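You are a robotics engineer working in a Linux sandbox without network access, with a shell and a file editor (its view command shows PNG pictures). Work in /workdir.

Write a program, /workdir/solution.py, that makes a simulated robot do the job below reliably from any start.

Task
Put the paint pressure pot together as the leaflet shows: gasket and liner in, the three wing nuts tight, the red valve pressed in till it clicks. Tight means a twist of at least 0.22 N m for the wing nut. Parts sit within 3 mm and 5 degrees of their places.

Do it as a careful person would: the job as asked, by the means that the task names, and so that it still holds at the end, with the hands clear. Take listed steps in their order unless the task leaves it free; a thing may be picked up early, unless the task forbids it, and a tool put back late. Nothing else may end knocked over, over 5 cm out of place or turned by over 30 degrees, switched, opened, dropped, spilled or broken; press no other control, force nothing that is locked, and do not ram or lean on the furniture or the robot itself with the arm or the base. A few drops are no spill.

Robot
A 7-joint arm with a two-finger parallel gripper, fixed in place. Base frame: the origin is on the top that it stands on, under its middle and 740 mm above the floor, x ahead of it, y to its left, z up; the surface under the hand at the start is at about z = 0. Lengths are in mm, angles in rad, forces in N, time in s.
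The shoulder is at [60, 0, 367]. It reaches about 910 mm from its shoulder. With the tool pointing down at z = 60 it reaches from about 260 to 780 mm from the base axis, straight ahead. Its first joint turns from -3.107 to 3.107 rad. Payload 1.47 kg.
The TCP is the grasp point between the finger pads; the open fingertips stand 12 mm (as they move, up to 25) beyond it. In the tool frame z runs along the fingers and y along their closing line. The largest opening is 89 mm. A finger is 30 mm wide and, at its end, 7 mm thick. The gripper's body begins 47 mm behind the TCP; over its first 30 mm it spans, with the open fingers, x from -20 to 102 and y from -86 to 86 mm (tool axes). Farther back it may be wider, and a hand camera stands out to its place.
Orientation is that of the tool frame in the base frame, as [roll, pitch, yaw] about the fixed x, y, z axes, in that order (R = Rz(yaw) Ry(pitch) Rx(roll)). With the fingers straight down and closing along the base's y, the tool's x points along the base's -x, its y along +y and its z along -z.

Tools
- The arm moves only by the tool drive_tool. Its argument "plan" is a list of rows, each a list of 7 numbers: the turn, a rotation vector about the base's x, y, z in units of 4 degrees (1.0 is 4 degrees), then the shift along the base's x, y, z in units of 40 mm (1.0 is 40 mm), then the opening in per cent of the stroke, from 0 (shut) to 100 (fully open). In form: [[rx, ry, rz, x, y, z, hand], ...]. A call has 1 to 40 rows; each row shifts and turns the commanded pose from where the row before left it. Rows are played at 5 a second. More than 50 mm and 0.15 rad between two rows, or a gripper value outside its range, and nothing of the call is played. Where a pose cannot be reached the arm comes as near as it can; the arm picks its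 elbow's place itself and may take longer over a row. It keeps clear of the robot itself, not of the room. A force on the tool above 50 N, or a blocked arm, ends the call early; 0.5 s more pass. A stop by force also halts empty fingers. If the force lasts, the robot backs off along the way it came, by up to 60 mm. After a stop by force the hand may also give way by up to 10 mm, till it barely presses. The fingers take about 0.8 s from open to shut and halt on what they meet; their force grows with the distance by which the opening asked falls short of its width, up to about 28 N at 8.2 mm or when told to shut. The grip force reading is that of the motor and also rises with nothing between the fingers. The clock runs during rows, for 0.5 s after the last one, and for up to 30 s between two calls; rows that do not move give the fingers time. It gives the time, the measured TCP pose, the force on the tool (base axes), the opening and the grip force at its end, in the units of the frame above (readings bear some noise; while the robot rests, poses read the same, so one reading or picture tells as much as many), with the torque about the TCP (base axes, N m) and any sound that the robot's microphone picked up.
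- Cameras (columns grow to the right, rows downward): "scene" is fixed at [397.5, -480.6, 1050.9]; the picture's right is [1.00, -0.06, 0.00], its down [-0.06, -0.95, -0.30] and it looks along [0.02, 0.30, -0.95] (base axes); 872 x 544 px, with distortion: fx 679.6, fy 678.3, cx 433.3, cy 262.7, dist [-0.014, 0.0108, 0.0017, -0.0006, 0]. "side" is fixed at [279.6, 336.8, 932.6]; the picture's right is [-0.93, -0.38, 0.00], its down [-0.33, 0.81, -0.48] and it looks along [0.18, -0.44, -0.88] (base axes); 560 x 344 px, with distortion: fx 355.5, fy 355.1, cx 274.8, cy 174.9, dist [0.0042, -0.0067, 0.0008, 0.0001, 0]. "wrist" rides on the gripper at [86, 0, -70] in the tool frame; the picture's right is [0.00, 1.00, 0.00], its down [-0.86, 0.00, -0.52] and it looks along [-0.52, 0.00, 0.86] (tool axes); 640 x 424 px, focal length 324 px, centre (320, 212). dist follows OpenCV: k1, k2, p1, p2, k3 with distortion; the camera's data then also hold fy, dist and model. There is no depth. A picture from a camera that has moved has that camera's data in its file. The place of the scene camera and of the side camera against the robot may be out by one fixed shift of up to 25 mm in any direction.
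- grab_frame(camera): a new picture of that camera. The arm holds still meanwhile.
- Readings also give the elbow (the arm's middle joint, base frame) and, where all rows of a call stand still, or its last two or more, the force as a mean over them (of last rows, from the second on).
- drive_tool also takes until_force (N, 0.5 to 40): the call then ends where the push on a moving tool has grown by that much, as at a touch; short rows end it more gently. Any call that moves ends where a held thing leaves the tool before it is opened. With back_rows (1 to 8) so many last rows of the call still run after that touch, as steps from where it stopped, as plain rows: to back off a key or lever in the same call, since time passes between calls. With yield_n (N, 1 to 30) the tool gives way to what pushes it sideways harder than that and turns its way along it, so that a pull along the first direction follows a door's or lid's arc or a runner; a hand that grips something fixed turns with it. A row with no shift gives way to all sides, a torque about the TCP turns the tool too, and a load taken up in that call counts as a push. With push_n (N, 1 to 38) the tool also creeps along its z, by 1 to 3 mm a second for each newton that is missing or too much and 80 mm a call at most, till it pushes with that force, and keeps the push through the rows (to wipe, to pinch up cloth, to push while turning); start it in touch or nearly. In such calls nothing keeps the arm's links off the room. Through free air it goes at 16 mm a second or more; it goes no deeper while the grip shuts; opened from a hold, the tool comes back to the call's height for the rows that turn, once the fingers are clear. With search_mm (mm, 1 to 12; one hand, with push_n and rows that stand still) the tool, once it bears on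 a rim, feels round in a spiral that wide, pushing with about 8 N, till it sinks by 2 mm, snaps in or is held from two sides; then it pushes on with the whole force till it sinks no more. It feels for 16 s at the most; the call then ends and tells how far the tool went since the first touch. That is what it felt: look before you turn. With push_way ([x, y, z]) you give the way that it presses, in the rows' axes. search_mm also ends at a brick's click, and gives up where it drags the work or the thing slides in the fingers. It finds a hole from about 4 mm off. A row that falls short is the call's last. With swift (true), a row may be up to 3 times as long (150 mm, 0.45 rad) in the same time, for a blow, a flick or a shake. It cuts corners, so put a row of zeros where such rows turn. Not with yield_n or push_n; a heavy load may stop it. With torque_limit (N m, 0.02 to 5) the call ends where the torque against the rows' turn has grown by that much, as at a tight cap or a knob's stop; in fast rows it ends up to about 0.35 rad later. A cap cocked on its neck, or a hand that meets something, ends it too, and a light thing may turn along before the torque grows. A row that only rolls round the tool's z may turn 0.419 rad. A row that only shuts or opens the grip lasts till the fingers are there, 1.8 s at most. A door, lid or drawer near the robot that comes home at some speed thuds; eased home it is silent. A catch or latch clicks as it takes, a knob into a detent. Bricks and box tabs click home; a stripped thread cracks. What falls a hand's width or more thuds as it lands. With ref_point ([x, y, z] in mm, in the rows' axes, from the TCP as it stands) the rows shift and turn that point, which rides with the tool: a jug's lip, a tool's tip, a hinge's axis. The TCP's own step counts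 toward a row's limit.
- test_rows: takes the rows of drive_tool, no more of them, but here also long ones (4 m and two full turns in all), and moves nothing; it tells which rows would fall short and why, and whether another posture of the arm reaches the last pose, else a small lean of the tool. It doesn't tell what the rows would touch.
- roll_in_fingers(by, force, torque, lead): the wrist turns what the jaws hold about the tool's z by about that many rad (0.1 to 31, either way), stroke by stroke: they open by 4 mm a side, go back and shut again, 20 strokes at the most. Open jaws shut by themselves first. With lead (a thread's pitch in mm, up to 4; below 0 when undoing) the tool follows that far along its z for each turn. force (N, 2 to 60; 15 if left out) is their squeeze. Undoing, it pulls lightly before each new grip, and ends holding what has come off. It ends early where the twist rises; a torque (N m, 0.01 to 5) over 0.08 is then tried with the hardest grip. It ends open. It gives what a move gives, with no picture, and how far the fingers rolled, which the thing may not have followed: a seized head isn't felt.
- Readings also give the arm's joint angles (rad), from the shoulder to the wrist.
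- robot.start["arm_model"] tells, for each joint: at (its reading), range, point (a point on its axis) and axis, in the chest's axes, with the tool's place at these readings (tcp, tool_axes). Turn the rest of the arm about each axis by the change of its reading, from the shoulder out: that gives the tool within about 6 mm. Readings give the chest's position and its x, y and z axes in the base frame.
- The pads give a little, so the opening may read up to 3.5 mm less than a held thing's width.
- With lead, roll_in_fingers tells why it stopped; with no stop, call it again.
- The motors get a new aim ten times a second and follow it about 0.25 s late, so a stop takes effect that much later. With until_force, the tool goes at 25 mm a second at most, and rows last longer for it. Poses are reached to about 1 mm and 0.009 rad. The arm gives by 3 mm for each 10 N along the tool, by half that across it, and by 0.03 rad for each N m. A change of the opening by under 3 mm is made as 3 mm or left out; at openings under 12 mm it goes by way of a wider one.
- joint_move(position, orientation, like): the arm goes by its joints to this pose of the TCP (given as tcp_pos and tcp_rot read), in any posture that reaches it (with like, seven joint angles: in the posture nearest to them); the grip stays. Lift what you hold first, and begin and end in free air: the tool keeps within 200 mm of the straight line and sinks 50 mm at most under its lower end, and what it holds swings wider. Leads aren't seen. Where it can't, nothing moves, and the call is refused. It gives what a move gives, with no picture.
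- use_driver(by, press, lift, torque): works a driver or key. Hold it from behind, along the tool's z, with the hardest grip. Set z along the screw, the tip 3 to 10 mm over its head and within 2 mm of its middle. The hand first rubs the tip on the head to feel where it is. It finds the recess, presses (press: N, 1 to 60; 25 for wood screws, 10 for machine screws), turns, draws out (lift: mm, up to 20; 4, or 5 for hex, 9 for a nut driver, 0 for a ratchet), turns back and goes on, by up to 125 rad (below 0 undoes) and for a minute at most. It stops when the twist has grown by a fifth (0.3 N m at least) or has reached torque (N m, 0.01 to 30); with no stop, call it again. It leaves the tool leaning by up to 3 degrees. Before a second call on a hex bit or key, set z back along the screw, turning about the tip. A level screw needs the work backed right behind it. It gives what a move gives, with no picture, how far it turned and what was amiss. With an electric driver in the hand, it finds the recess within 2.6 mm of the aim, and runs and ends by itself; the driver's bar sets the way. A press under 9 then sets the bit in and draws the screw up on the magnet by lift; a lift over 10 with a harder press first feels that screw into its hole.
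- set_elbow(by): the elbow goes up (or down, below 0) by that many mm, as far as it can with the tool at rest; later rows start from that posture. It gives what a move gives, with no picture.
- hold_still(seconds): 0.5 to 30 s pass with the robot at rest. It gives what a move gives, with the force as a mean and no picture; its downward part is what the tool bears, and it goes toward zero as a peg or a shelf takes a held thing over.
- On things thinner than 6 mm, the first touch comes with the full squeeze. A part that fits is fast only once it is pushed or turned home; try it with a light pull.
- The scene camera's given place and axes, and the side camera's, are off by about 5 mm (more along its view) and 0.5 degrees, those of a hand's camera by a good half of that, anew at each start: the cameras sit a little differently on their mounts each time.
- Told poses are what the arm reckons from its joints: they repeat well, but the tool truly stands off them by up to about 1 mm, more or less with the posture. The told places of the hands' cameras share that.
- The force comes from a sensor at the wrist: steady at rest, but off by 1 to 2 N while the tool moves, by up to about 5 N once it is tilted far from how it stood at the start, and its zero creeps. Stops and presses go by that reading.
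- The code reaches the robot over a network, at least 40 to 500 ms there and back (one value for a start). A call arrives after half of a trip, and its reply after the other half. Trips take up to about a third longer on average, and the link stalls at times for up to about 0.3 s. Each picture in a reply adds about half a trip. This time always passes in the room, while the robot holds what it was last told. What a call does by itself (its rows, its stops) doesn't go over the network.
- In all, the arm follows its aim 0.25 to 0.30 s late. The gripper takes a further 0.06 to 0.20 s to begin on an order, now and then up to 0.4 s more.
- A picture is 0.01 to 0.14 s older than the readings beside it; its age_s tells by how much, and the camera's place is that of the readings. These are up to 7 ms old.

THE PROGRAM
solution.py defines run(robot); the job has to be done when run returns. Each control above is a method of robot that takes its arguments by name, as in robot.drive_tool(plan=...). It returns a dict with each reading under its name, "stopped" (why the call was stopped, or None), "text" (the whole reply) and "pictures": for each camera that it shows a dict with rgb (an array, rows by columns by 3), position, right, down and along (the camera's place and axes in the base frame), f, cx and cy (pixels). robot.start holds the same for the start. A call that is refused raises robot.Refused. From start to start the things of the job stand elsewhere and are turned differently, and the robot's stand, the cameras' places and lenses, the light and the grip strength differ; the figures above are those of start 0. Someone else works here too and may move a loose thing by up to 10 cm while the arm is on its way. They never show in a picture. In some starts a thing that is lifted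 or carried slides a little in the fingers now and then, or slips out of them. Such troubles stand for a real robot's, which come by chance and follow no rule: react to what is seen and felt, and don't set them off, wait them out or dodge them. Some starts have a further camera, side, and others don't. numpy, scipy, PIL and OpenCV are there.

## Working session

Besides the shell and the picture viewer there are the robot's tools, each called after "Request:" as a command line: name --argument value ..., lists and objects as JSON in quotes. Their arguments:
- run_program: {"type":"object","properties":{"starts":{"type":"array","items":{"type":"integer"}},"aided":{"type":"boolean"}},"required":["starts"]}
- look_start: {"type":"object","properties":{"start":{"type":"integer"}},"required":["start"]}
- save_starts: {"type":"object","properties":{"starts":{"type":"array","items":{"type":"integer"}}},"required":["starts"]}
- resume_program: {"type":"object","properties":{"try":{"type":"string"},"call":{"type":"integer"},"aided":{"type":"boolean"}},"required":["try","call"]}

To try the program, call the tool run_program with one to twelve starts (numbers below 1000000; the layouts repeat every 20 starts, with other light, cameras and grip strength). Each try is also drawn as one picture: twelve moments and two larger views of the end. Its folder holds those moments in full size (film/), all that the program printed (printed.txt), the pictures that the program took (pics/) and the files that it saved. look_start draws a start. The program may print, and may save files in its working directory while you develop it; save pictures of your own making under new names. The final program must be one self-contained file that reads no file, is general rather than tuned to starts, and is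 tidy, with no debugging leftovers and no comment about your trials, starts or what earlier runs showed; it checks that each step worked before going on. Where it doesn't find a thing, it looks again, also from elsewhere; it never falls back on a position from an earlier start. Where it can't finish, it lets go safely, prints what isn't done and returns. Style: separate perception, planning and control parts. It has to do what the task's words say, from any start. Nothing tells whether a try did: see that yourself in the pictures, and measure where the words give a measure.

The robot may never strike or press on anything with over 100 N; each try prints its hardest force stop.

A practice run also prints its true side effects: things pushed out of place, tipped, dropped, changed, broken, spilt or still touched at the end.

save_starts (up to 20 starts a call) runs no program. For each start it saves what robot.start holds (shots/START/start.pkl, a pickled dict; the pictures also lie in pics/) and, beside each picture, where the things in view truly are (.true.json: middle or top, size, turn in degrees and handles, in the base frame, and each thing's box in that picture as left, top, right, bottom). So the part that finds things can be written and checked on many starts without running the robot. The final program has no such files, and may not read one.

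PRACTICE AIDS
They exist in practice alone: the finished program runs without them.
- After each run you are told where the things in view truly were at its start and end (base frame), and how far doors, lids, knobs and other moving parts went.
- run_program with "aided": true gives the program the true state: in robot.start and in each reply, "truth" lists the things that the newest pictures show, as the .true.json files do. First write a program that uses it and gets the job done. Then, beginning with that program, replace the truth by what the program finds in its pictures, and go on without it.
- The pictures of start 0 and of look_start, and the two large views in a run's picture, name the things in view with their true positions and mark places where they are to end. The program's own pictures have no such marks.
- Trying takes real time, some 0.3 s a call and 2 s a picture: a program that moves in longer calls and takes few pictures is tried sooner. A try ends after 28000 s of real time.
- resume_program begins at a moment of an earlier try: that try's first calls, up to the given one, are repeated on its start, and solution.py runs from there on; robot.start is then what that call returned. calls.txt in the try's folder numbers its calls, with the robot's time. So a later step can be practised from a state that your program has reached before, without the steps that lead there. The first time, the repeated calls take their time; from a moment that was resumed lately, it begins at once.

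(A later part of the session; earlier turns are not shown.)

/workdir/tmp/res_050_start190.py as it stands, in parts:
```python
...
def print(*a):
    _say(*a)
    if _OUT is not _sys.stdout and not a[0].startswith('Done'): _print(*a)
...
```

Request:
run_program --starts '[200,201,207,208,210,212,213,214,215,216,218,219]'

```text
start 200: the program ran to its end; ended at 839 s after 420 calls; force stops 0; side effects: none; picture: runs/055_start200/film.png
truly, at the start (base frame, mm): blue pressure pot middle [475.0, -151.0, 68.0], turned -3.0 degrees; black gasket middle [283.0, 136.0, 20.0], turned -57.0 degrees; white liner cup middle [305.0, -96.0, 46.0], turned 152.0 degrees; pot lid middle [713.0, -247.0, 70.0], turned -32.0 degrees; red relief valve middle [568.0, -270.0, 20.0], turned 96.0 degrees; wing nut middle [779.0, -320.0, 20.0], turned 147.0 degrees; wing nut middle [643.0, -335.0, 20.0], turned -160.0 degrees; wing nut middle [704.0, -386.0, 20.0], turned 33.0 degrees; gasket board middle [321.0, 160.0, 9.0], turned -57.0 degrees
truly, at the end (base frame, mm): blue pressure pot middle [473.0, -150.0, 68.0], turned -3.0 degrees; black gasket middle [473.0, -150.0, 94.0], turned -66.0 degrees; white liner cup middle [473.0, -151.0, 64.0], turned 120.0 degrees; pot lid middle [473.0, -140.0, 89.0], turned -3.0 degrees; red relief valve middle [472.0, -150.0, 156.0], turned 100.0 degrees; wing nut middle [476.0, -92.0, 130.0], turned -121.0 degrees; wing nut middle [421.0, -176.0, 130.0], turned -161.0 degrees; wing nut middle [521.0, -182.0, 130.0], turned -29.0 degrees; paint pot leaflet middle [732.0, 47.0, 133.0], turned -50.0 degrees; lid board middle [688.0, -287.0, 39.0], turned -32.0 degrees
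Done: finding the parts.
Done: the gasket.
Done: the liner.
Done: the lid.
Done: the wing nuts.
Done: the valve.

start 201: the program ran to its end; ended at 886 s after 439 calls; force stops 0; side effects: none; picture: runs/055_start201/film.png
truly, at the start (base frame, mm): blue pressure pot middle [395.0, -88.0, 68.0], turned 38.0 degrees; black gasket middle [189.0, 110.0, 20.0], turned -33.0 degrees; white liner cup middle [251.0, 237.0, 54.0], turned -122.0 degrees; pot lid middle [602.0, -215.0, 70.0], turned 136.0 degrees; red relief valve middle [369.0, -255.0, 20.0], turned 70.0 degrees; wing nut middle [274.0, -42.0, 12.0], turned -13.0 degrees; wing nut middle [496.0, -337.0, 12.0], turned -126.0 degrees; wing nut middle [527.0, -371.0, 12.0], turned -155.0 degrees; paint pot leaflet middle [588.0, 178.0, 133.0], turned -38.0 degrees; gasket board middle [213.0, 148.0, 9.0], turned -33.0 degrees
truly, at the end (base frame, mm): blue pressure pot middle [393.0, -87.0, 68.0], turned 38.0 degrees; black gasket middle [393.0, -87.0, 94.0], turned -4.0 degrees; white liner cup middle [393.0, -87.0, 64.0], turned -179.0 degrees; pot lid middle [389.0, -97.0, 89.0], turned 158.0 degrees; red relief valve middle [393.0, -87.0, 156.0], turned 94.0 degrees; wing nut middle [371.0, -141.0, 130.0], turned -29.0 degrees; wing nut middle [357.0, -41.0, 130.0], turned -105.0 degrees; wing nut middle [450.0, -79.0, 130.0], turned 150.0 degrees; paint pot leaflet middle [588.0, 178.0, 133.0], turned -38.0 degrees; lid board middle [586.0, -217.0, 39.0], turned -48.0 degrees
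Done: finding the parts.
Done: the gasket.
Done: the liner.
Done: the lid.
Done: the wing nuts.
Done: the valve.

start 207: the program ran to its end; ended at 1164 s after 486 calls; force stops 0; side effects: none; picture: runs/055_start207/film.png
truly, at the start (base frame, mm): blue pressure pot middle [468.0, 135.0, 68.0], turned -13.0 degrees; black gasket middle [180.0, 196.0, 20.0], turned -33.0 degrees; white liner cup middle [259.0, 312.0, 54.0], turned -91.0 degrees; pot lid middle [766.0, 277.0, 50.0], turned 144.0 degrees; red relief valve middle [542.0, 16.0, 20.0], turned 164.0 degrees; wing nut middle [853.0, 50.0, 12.0], turned 164.0 degrees; wing nut middle [711.0, 117.0, 20.0], turned 101.0 degrees; wing nut middle [759.0, 62.0, 12.0], turned 78.0 degrees
truly, at the end (base frame, mm): blue pressure pot middle [466.0, 134.0, 68.0], turned -14.0 degrees; black gasket middle [467.0, 134.0, 94.0], turned 167.0 degrees; white liner cup middle [466.0, 134.0, 64.0], turned -134.0 degrees; pot lid middle [473.0, 126.0, 89.0], turned -134.0 degrees; red relief valve middle [466.0, 133.0, 156.0], turned -151.0 degrees; wing nut middle [508.0, 94.0, 130.0], turned 112.0 degrees; wing nut middle [410.0, 117.0, 130.0], turned 103.0 degrees; wing nut middle [479.0, 190.0, 130.0], turned -9.0 degrees; lid board middle [709.0, 192.0, 39.0], turned 1.0 degrees; paint pot leaflet middle [394.0, 489.0, 133.0], turned -1.0 degrees; gasket board middle [205.0, 234.0, 9.0], turned -33.0 degrees
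Done: finding the parts.
Trying again: the gasket is caught on something.
Done: the gasket.
Done: the liner.
Done: the lid.
Done: the wing nuts.
Done: the valve.

start 208: the program ran to its end; ended at 813 s after 440 calls; force stops 0; side effects: none; picture: runs/055_start208/film.png
truly, at the start (base frame, mm): blue pressure pot middle [332.0, -11.0, 68.0], turned -88.0 degrees; black gasket middle [181.0, 148.0, 20.0], turned -51.0 degrees; white liner cup middle [282.0, 293.0, 50.0], turned -2.0 degrees; pot lid middle [628.0, -157.0, 70.0], turned -45.0 degrees; red relief valve middle [613.0, -15.0, 20.0], turned -128.0 degrees; wing nut middle [627.0, -374.0, 12.0], turned 51.0 degrees; wing nut middle [559.0, -226.0, 20.0], turned -27.0 degrees; wing nut middle [608.0, -280.0, 20.0], turned -22.0 degrees; lid board middle [594.0, -191.0, 39.0], turned -45.0 degrees
truly, at the end (base frame, mm): blue pressure pot middle [331.0, -11.0, 68.0], turned -88.0 degrees; black gasket middle [331.0, -11.0, 94.0], turned -162.0 degrees; white liner cup middle [332.0, -11.0, 64.0], turned -57.0 degrees; pot lid middle [341.0, -11.0, 89.0], turned -88.0 degrees; red relief valve middle [331.0, -11.0, 156.0], turned -158.0 degrees; wing nut middle [389.0, -9.0, 130.0], turned -21.0 degrees; wing nut middle [300.0, 38.0, 130.0], turned 172.0 degrees; wing nut middle [304.0, -62.0, 130.0], turned -54.0 degrees; paint pot leaflet middle [639.0, 230.0, 133.0], turned -42.0 degrees; lid board middle [594.0, -191.0, 39.0], turned -45.0 degrees
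Done: finding the parts.
Done: the gasket.
Done: the liner.
Done: the lid.
Done: the wing nuts.
Done: the valve.

start 210: the program ran to its end; ended at 920 s after 490 calls; force stops 0; side effects: none; picture: runs/055_start210/film.png
truly, at the start (base frame, mm): blue pressure pot middle [436.0, -92.0, 68.0], turned 45.0 degrees; black gasket middle [283.0, 52.0, 20.0], turned -43.0 degrees; white liner cup middle [496.0, 138.0, 46.0], turned -54.0 degrees; pot lid middle [699.0, -228.0, 70.0], turned -45.0 degrees; red relief valve middle [522.0, -247.0, 20.0], turned -52.0 degrees; wing nut middle [758.0, -369.0, 12.0], turned -22.0 degrees; wing nut middle [618.0, -282.0, 20.0], turned -79.0 degrees; wing nut middle [658.0, -361.0, 20.0], turned 20.0 degrees
truly, at the end (base frame, mm): blue pressure pot middle [435.0, -90.0, 68.0], turned 46.0 degrees; black gasket middle [435.0, -91.0, 94.0], turned -24.0 degrees; white liner cup middle [435.0, -90.0, 64.0], turned -65.0 degrees; pot lid middle [444.0, -89.0, 89.0], turned -74.0 degrees; red relief valve middle [435.0, -91.0, 156.0], turned -30.0 degrees; wing nut middle [394.0, -50.0, 130.0], turned -126.0 degrees; wing nut middle [491.0, -75.0, 130.0], turned -7.0 degrees; wing nut middle [421.0, -147.0, 130.0], turned -33.0 degrees; paint pot leaflet middle [715.0, 167.0, 133.0], turned -45.0 degrees; gasket board middle [312.0, 83.0, 9.0], turned -43.0 degrees; lid board middle [665.0, -262.0, 39.0], turned -45.0 degrees
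Done: finding the parts.
Done: the gasket.
Trying again: the liner has moved.
Done: the liner.
Done: the lid.
Trying again: the wing nut slipped out of the fingers.
Done: the wing nuts.
Done: the valve.

start 212: the program ran to its end; ended at 967 s after 467 calls; force stops 0; side effects: none; picture: runs/055_start212/film.png
truly, at the start (base frame, mm): blue pressure pot middle [392.0, -53.0, 68.0], turned 163.0 degrees; black gasket middle [214.0, 104.0, 20.0], turned -38.0 degrees; white liner cup middle [380.0, 336.0, 46.0], turned 117.0 degrees; pot lid middle [585.0, 12.0, 58.0], turned -177.0 degrees; red relief valve middle [757.0, -256.0, 20.0], turned -146.0 degrees; wing nut middle [591.0, -458.0, 12.0], turned -6.0 degrees; wing nut middle [544.0, -315.0, 12.0], turned 2.0 degrees; wing nut middle [623.0, -327.0, 20.0], turned 21.0 degrees; paint pot leaflet middle [625.0, 183.0, 133.0], turned -47.0 degrees; gasket board middle [242.0, 140.0, 9.0], turned -38.0 degrees; lid board middle [629.0, -227.0, 39.0], turned -45.0 degrees
truly, at the end (base frame, mm): blue pressure pot middle [391.0, -52.0, 68.0], turned 163.0 degrees; black gasket middle [391.0, -52.0, 94.0], turned -23.0 degrees; white liner cup middle [391.0, -52.0, 64.0], turned 85.0 degrees; pot lid middle [387.0, -62.0, 89.0], turned 163.0 degrees; red relief valve middle [390.0, -53.0, 156.0], turned -144.0 degrees; wing nut middle [447.0, -39.0, 130.0], turned -28.0 degrees; wing nut middle [374.0, -108.0, 130.0], turned -42.0 degrees; wing nut middle [352.0, -9.0, 130.0], turned -61.0 degrees; paint pot leaflet middle [625.0, 183.0, 133.0], turned -47.0 degrees; lid board middle [629.0, -227.0, 39.0], turned -45.0 degrees
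Done: finding the parts.
Done: the gasket.
Done: the liner.
Done: the lid.
Done: the wing nuts.
Done: the valve.

start 213: the program ran to its end; ended at 958 s after 437 calls; force stops 0; side effects: none; picture: runs/055_start213/film.png
truly, at the start (base frame, mm): blue pressure pot middle [530.0, -43.0, 68.0], turned -101.0 degrees; black gasket middle [278.0, 98.0, 20.0], turned -66.0 degrees; white liner cup middle [349.0, 216.0, 54.0], turned -85.0 degrees; pot lid middle [728.0, -268.0, 70.0], turned -44.0 degrees; red relief valve middle [642.0, -229.0, 28.0], turned -158.0 degrees; wing nut middle [585.0, -203.0, 12.0], turned 169.0 degrees; wing nut middle [626.0, -359.0, 20.0], turned -17.0 degrees; wing nut middle [716.0, -393.0, 20.0], turned 123.0 degrees; gasket board middle [320.0, 116.0, 9.0], turned -66.0 degrees; paint pot leaflet middle [747.0, 95.0, 133.0], turned -42.0 degrees
truly, at the end (base frame, mm): blue pressure pot middle [530.0, -42.0, 68.0], turned -102.0 degrees; black gasket middle [530.0, -43.0, 94.0], turned -40.0 degrees; white liner cup middle [531.0, -43.0, 64.0], turned -127.0 degrees; pot lid middle [526.0, -33.0, 89.0], turned 18.0 degrees; red relief valve middle [529.0, -43.0, 156.0], turned -134.0 degrees; wing nut middle [587.0, -54.0, 130.0], turned 115.0 degrees; wing nut middle [512.0, 13.0, 130.0], turned -52.0 degrees; wing nut middle [491.0, -86.0, 130.0], turned 156.0 degrees; paint pot leaflet middle [747.0, 95.0, 133.0], turned -42.0 degrees; gasket board middle [319.0, 116.0, 9.0], turned -66.0 degrees
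Done: finding the parts.
Done: the gasket.
Done: the liner.
Done: the lid.
Done: the wing nuts.
Done: the valve.

start 214: the program ran to its end; ended at 896 s after 444 calls; force stops 0; side effects: none; picture: runs/055_start214/film.png
truly, at the start (base frame, mm): blue pressure pot middle [393.0, 30.0, 68.0], turned 159.0 degrees; black gasket middle [192.0, 176.0, 20.0], turned -32.0 degrees; white liner cup middle [248.0, 336.0, 50.0], turned 173.0 degrees; pot lid middle [587.0, -117.0, 70.0], turned -44.0 degrees; red relief valve middle [650.0, -304.0, 20.0], turned -75.0 degrees; wing nut middle [718.0, -86.0, 12.0], turned -77.0 degrees; wing nut middle [527.0, -192.0, 20.0], turned 173.0 degrees; wing nut middle [525.0, -261.0, 20.0], turned -69.0 degrees; paint pot leaflet middle [574.0, 240.0, 133.0], turned -41.0 degrees; gasket board middle [216.0, 214.0, 9.0], turned -32.0 degrees
truly, at the end (base frame, mm): blue pressure pot middle [392.0, 30.0, 68.0], turned 159.0 degrees; black gasket middle [391.0, 29.0, 94.0], turned -10.0 degrees; white liner cup middle [392.0, 30.0, 64.0], turned 129.0 degrees; pot lid middle [385.0, 37.0, 89.0], turned 39.0 degrees; red relief valve middle [391.0, 29.0, 156.0], turned -36.0 degrees; wing nut middle [449.0, 39.0, 130.0], turned -51.0 degrees; wing nut middle [355.0, 75.0, 130.0], turned 106.0 degrees; wing nut middle [371.0, -24.0, 130.0], turned -74.0 degrees; paint pot leaflet middle [574.0, 240.0, 133.0], turned -41.0 degrees; lid board middle [553.0, -151.0, 39.0], turned -44.0 degrees
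Done: finding the parts.
Done: the gasket.
Done: the liner.
Done: the lid.
Done: the wing nuts.
Done: the valve.

start 215: the program ran to its end; ended at 1124 s after 501 calls; force stops 0; side effects: none; picture: runs/055_start215/film.png
truly, at the start (base frame, mm): blue pressure pot middle [340.0, 65.0, 68.0], turned -46.0 degrees; black gasket middle [152.0, 262.0, 20.0], turned -74.0 degrees; white liner cup middle [423.0, 166.0, 46.0], turned 118.0 degrees; pot lid middle [589.0, -111.0, 65.0], turned 29.0 degrees; red relief valve middle [441.0, -9.0, 20.0], turned 28.0 degrees; wing nut middle [532.0, 55.0, 12.0], turned -50.0 degrees; wing nut middle [512.0, -199.0, 20.0], turned 47.0 degrees; wing nut middle [551.0, -252.0, 20.0], turned 12.0 degrees; paint pot leaflet middle [553.0, 282.0, 133.0], turned -44.0 degrees; gasket board middle [196.0, 275.0, 9.0], turned -74.0 degrees
truly, at the end (base frame, mm): blue pressure pot middle [340.0, 65.0, 68.0], turned -46.0 degrees; black gasket middle [340.0, 65.0, 94.0], turned -112.0 degrees; white liner cup middle [339.0, 65.0, 64.0], turned 77.0 degrees; pot lid middle [347.0, 71.0, 89.0], turned -46.0 degrees; red relief valve middle [340.0, 64.0, 156.0], turned 40.0 degrees; wing nut middle [354.0, 9.0, 130.0], turned -40.0 degrees; wing nut middle [284.0, 81.0, 130.0], turned 86.0 degrees; wing nut middle [381.0, 105.0, 130.0], turned 8.0 degrees; paint pot leaflet middle [553.0, 282.0, 133.0], turned -44.0 degrees; lid board middle [573.0, -154.0, 39.0], turned -52.0 degrees
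Done: finding the parts.
Done: the gasket.
Done: the liner.
Trying again: the pot is not where it was.
Done: the lid.
Done: the wing nuts.
Done: the valve.

start 216: the program ran to its end; ended at 1021 s after 441 calls; force stops 0; side effects: none; picture: runs/055_start216/film.png
truly, at the start (base frame, mm): blue pressure pot middle [390.0, -129.0, 68.0], turned -79.0 degrees; black gasket middle [236.0, 79.0, 20.0], turned -38.0 degrees; white liner cup middle [311.0, 242.0, 49.0], turned 135.0 degrees; pot lid middle [600.0, -208.0, 70.0], turned -26.0 degrees; red relief valve middle [561.0, -83.0, 20.0], turned 135.0 degrees; wing nut middle [681.0, -327.0, 8.0], turned -135.0 degrees; wing nut middle [543.0, -326.0, 20.0], turned -104.0 degrees; wing nut middle [572.0, -367.0, 20.0], turned 110.0 degrees; paint pot leaflet middle [599.0, 158.0, 133.0], turned -50.0 degrees; gasket board middle [264.0, 115.0, 9.0], turned -38.0 degrees
truly, at the end (base frame, mm): blue pressure pot middle [388.0, -127.0, 68.0], turned -80.0 degrees; black gasket middle [389.0, -127.0, 94.0], turned -8.0 degrees; white liner cup middle [388.0, -127.0, 64.0], turned 52.0 degrees; pot lid middle [397.0, -125.0, 89.0], turned -80.0 degrees; red relief valve middle [387.0, -127.0, 156.0], turned 137.0 degrees; wing nut middle [445.0, -117.0, 130.0], turned 88.0 degrees; wing nut middle [351.0, -83.0, 130.0], turned -52.0 degrees; wing nut middle [369.0, -181.0, 130.0], turned 178.0 degrees; lid board middle [571.0, -263.0, 39.0], turned -49.0 degrees; paint pot leaflet middle [599.0, 158.0, 133.0], turned -50.0 degrees
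Done: finding the parts.
Done: the gasket.
Done: the liner.
Done: the lid.
Trying again: the fingers missed the wing nut.
Done: the wing nuts.
Done: the valve.

start 218: the program ran to its end; ended at 922 s after 437 calls; force stops 0; side effects: none; picture: runs/055_start218/film.png
truly, at the start (base frame, mm): blue pressure pot middle [303.0, -255.0, 68.0], turned 117.0 degrees; black gasket middle [238.0, 74.0, 20.0], turned -75.0 degrees; white liner cup middle [220.0, -100.0, 46.0], turned -50.0 degrees; pot lid middle [341.0, -490.0, 70.0], turned -95.0 degrees; red relief valve middle [234.0, -414.0, 28.0], turned -115.0 degrees; wing nut middle [318.0, -639.0, 12.0], turned 110.0 degrees; wing nut middle [246.0, -519.0, 20.0], turned -13.0 degrees; wing nut middle [198.0, -553.0, 20.0], turned -179.0 degrees; paint pot leaflet middle [539.0, -227.0, 133.0], turned -87.0 degrees; lid board middle [293.0, -486.0, 39.0], turned -95.0 degrees
truly, at the end (base frame, mm): blue pressure pot middle [302.0, -255.0, 68.0], turned 117.0 degrees; black gasket middle [302.0, -256.0, 94.0], turned 162.0 degrees; white liner cup middle [302.0, -254.0, 64.0], turned -61.0 degrees; pot lid middle [311.0, -261.0, 89.0], turned -123.0 degrees; red relief valve middle [303.0, -255.0, 156.0], turned -95.0 degrees; wing nut middle [305.0, -197.0, 130.0], turned 77.0 degrees; wing nut middle [250.0, -281.0, 130.0], turned -132.0 degrees; wing nut middle [351.0, -286.0, 130.0], turned 132.0 degrees; paint pot leaflet middle [539.0, -227.0, 133.0], turned -87.0 degrees; lid board middle [293.0, -486.0, 39.0], turned -95.0 degrees
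Done: finding the parts.
Done: the gasket.
Done: the liner.
Done: the lid.
Done: the wing nuts.
Done: the valve.

start 219: the program ran to its end; ended at 955 s after 441 calls; force stops 0; side effects: none; picture: runs/055_start219/film.png
truly, at the start (base frame, mm): blue pressure pot middle [265.0, -327.0, 68.0], turned -88.0 degrees; black gasket middle [234.0, -33.0, 20.0], turned -94.0 degrees; white liner cup middle [430.0, -119.0, 46.0], turned 104.0 degrees; pot lid middle [339.0, -554.0, 70.0], turned 6.0 degrees; red relief valve middle [356.0, -455.0, 20.0], turned -106.0 degrees; wing nut middle [419.0, -412.0, 12.0], turned -145.0 degrees; wing nut middle [235.0, -648.0, 20.0], turned 55.0 degrees; wing nut middle [162.0, -649.0, 12.0], turned 92.0 degrees; lid board middle [285.0, -605.0, 39.0], turned -90.0 degrees
truly, at the end (base frame, mm): blue pressure pot middle [264.0, -324.0, 68.0], turned -88.0 degrees; black gasket middle [265.0, -324.0, 94.0], turned -19.0 degrees; white liner cup middle [265.0, -324.0, 64.0], turned 64.0 degrees; pot lid middle [258.0, -316.0, 89.0], turned 32.0 degrees; red relief valve middle [263.0, -325.0, 156.0], turned -104.0 degrees; wing nut middle [237.0, -375.0, 130.0], turned 75.0 degrees; wing nut middle [233.0, -275.0, 130.0], turned 32.0 degrees; wing nut middle [322.0, -322.0, 130.0], turned 21.0 degrees; paint pot leaflet middle [610.0, -374.0, 133.0], turned -95.0 degrees; lid board middle [285.0, -605.0, 39.0], turned -90.0 degrees
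Done: finding the parts.
Done: the gasket.
Done: the liner.
Done: the lid.
Done: the wing nuts.
Done: the valve.
```

```bash
cd /workdir; md5sum solution.py tmp/final_v10.py runs/055_start219/solution.py; python3 - <<'E'
import numpy as np
# pot, gasket, liner, lid, valve, three nuts (x, y), then the turns of pot and lid, as reported at the end
D={200:[473,-150,473,-150,473,-151,473,-140,472,-150,476,-92,421,-176,521,-182,-3,-3],
201:[393,-87,393,-87,393,-87,389,-97,393,-87,371,-141,357,-41,450,-79,38,158],
207:[466,134,467,134,466,134,473,126,466,133,508,94,410,117,479,190,-14,-134],
208:[331,-11,331,-11,332,-11,341,-11,331,-11,389,-9,300,38,304,-62,-88,-88],
210:[435,-90,435,-91,435,-90,444,-89,435,-91,394,-50,491,-75,421,-147,46,-74],
212:[391,-52,391,-52,391,-52,387,-62,390,-53,447,-39,374,-108,352,-9,163,163],
213:[530,-42,530,-43,531,-43,526,-33,529,-43,587,-54,512,13,491,-86,-102,18],
214:[392,30,391,29,392,30,385,37,391,29,449,39,355,75,371,-24,159,39],
215:[340,65,340,65,339,65,347,71,340,64,354,9,284,81,381,105,-46,-46],
216:[388,-127,389,-127,388,-127,397,-125,387,-127,445,-117,351,-83,369,-181,-80,-80],
218:[302,-255,302,-256,302,-254,311,-261,303,-255,305,-197,250,-281,351,-286,117,-123],
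219:[264,-324,265,-324,265,-324,258,-316,263,-325,237,-375,233,-275,322,-322,-88,32]}
for s,d in D.items():
    p=np.reshape(d[:16],(8,2)).astype(float); o=p[1:]-p[0]; a=np.radians(d[17]); o[2]-=10*np.array([-np.sin(a),np.cos(a)])
    r=np.hypot(*o.T); r[4:]-=58
    print(s,'off (mm) gasket/liner/lid/valve/nuts',np.abs(r).round(1),'lid turn',(d[17]-d[16]+60)%120-60)
E
```

```text
f480adc6c85a8444bcf2fe30657c6274  solution.py
f480adc6c85a8444bcf2fe30657c6274  tmp/final_v10.py
f480adc6c85a8444bcf2fe30657c6274  runs/055_start219/solution.py
200 off (mm) gasket/liner/lid/valve/nuts [0.  1.  0.5 1.  0.1 0.1 0.3] lid turn 0
201 off (mm) gasket/liner/lid/valve/nuts [0.  0.  0.8 0.  0.3 0.4 0.4] lid turn 0
207 off (mm) gasket/liner/lid/valve/nuts [1.  0.  1.1 1.  0.  0.5 0.5] lid turn 0
208 off (mm) gasket/liner/lid/valve/nuts [0.  1.  0.3 0.  0.  0.  0.3] lid turn 0
210 off (mm) gasket/liner/lid/valve/nuts [1.  0.  1.9 1.  0.7 0.  0.7] lid turn 0
212 off (mm) gasket/liner/lid/valve/nuts [0.  0.  1.2 1.4 0.5 0.5 0.1] lid turn 0
213 off (mm) gasket/liner/lid/valve/nuts [1.  1.4 1.  1.4 0.2 0.1 0.8] lid turn 0
214 off (mm) gasket/liner/lid/valve/nuts [1.4 0.  1.  1.4 0.3 0.3 0.1] lid turn 0
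215 off (mm) gasket/liner/lid/valve/nuts [0.  1.  1.  1.  0.3 0.2 0.7] lid turn 0
216 off (mm) gasket/liner/lid/valve/nuts [1.  0.  0.9 1.  0.1 0.5 0.8] lid turn 0
218 off (mm) gasket/liner/lid/valve/nuts [1.  1.  0.8 1.  0.1 0.1 0. ] lid turn 0
219 off (mm) gasket/liner/lid/valve/nuts [1.  1.  0.8 1.4 0.3 0.  0. ] lid turn 0
```

View /workdir/runs/055_start215/film.png

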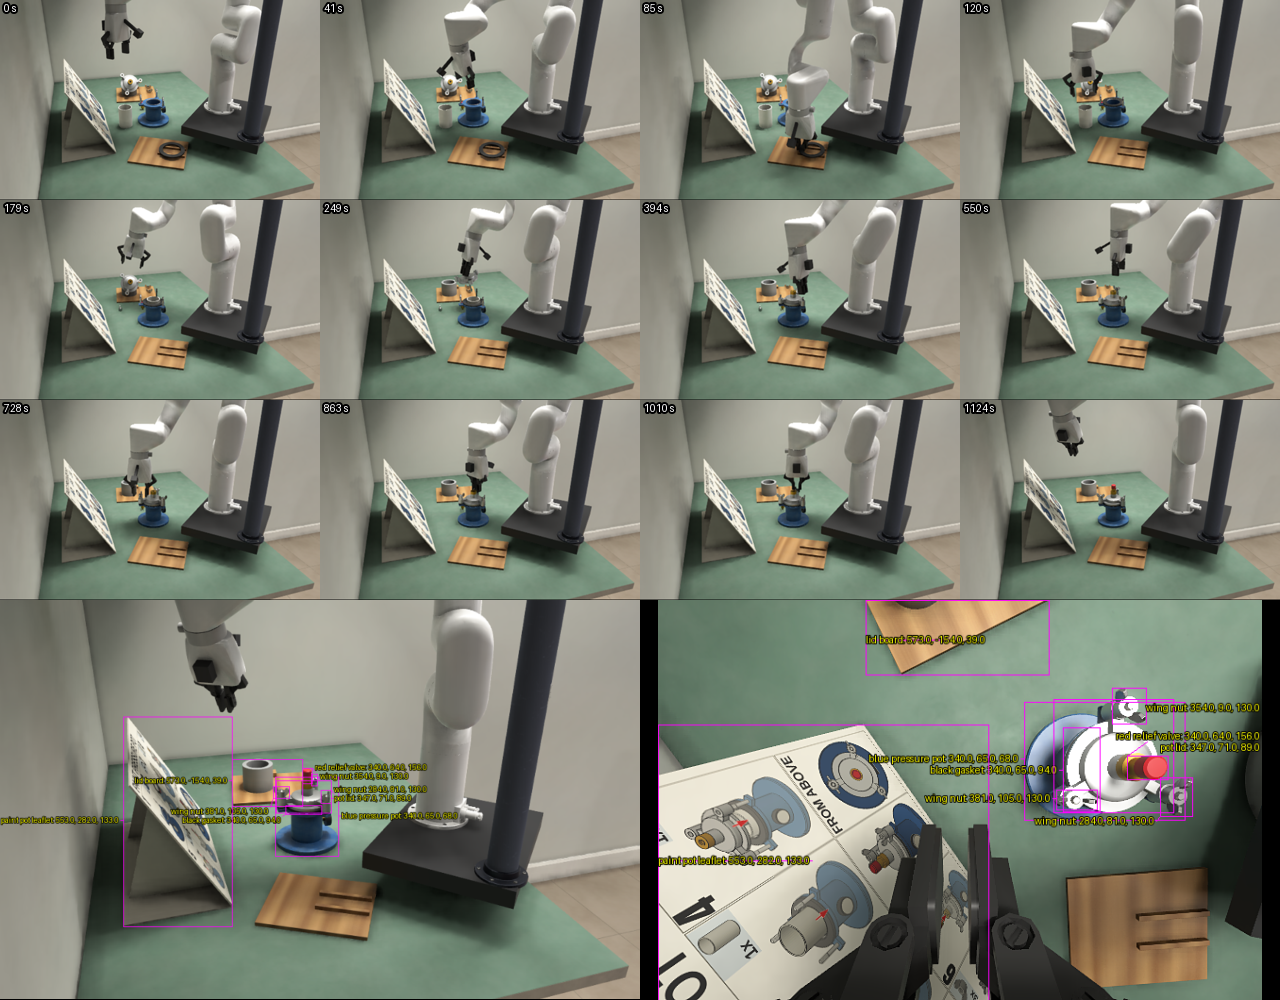

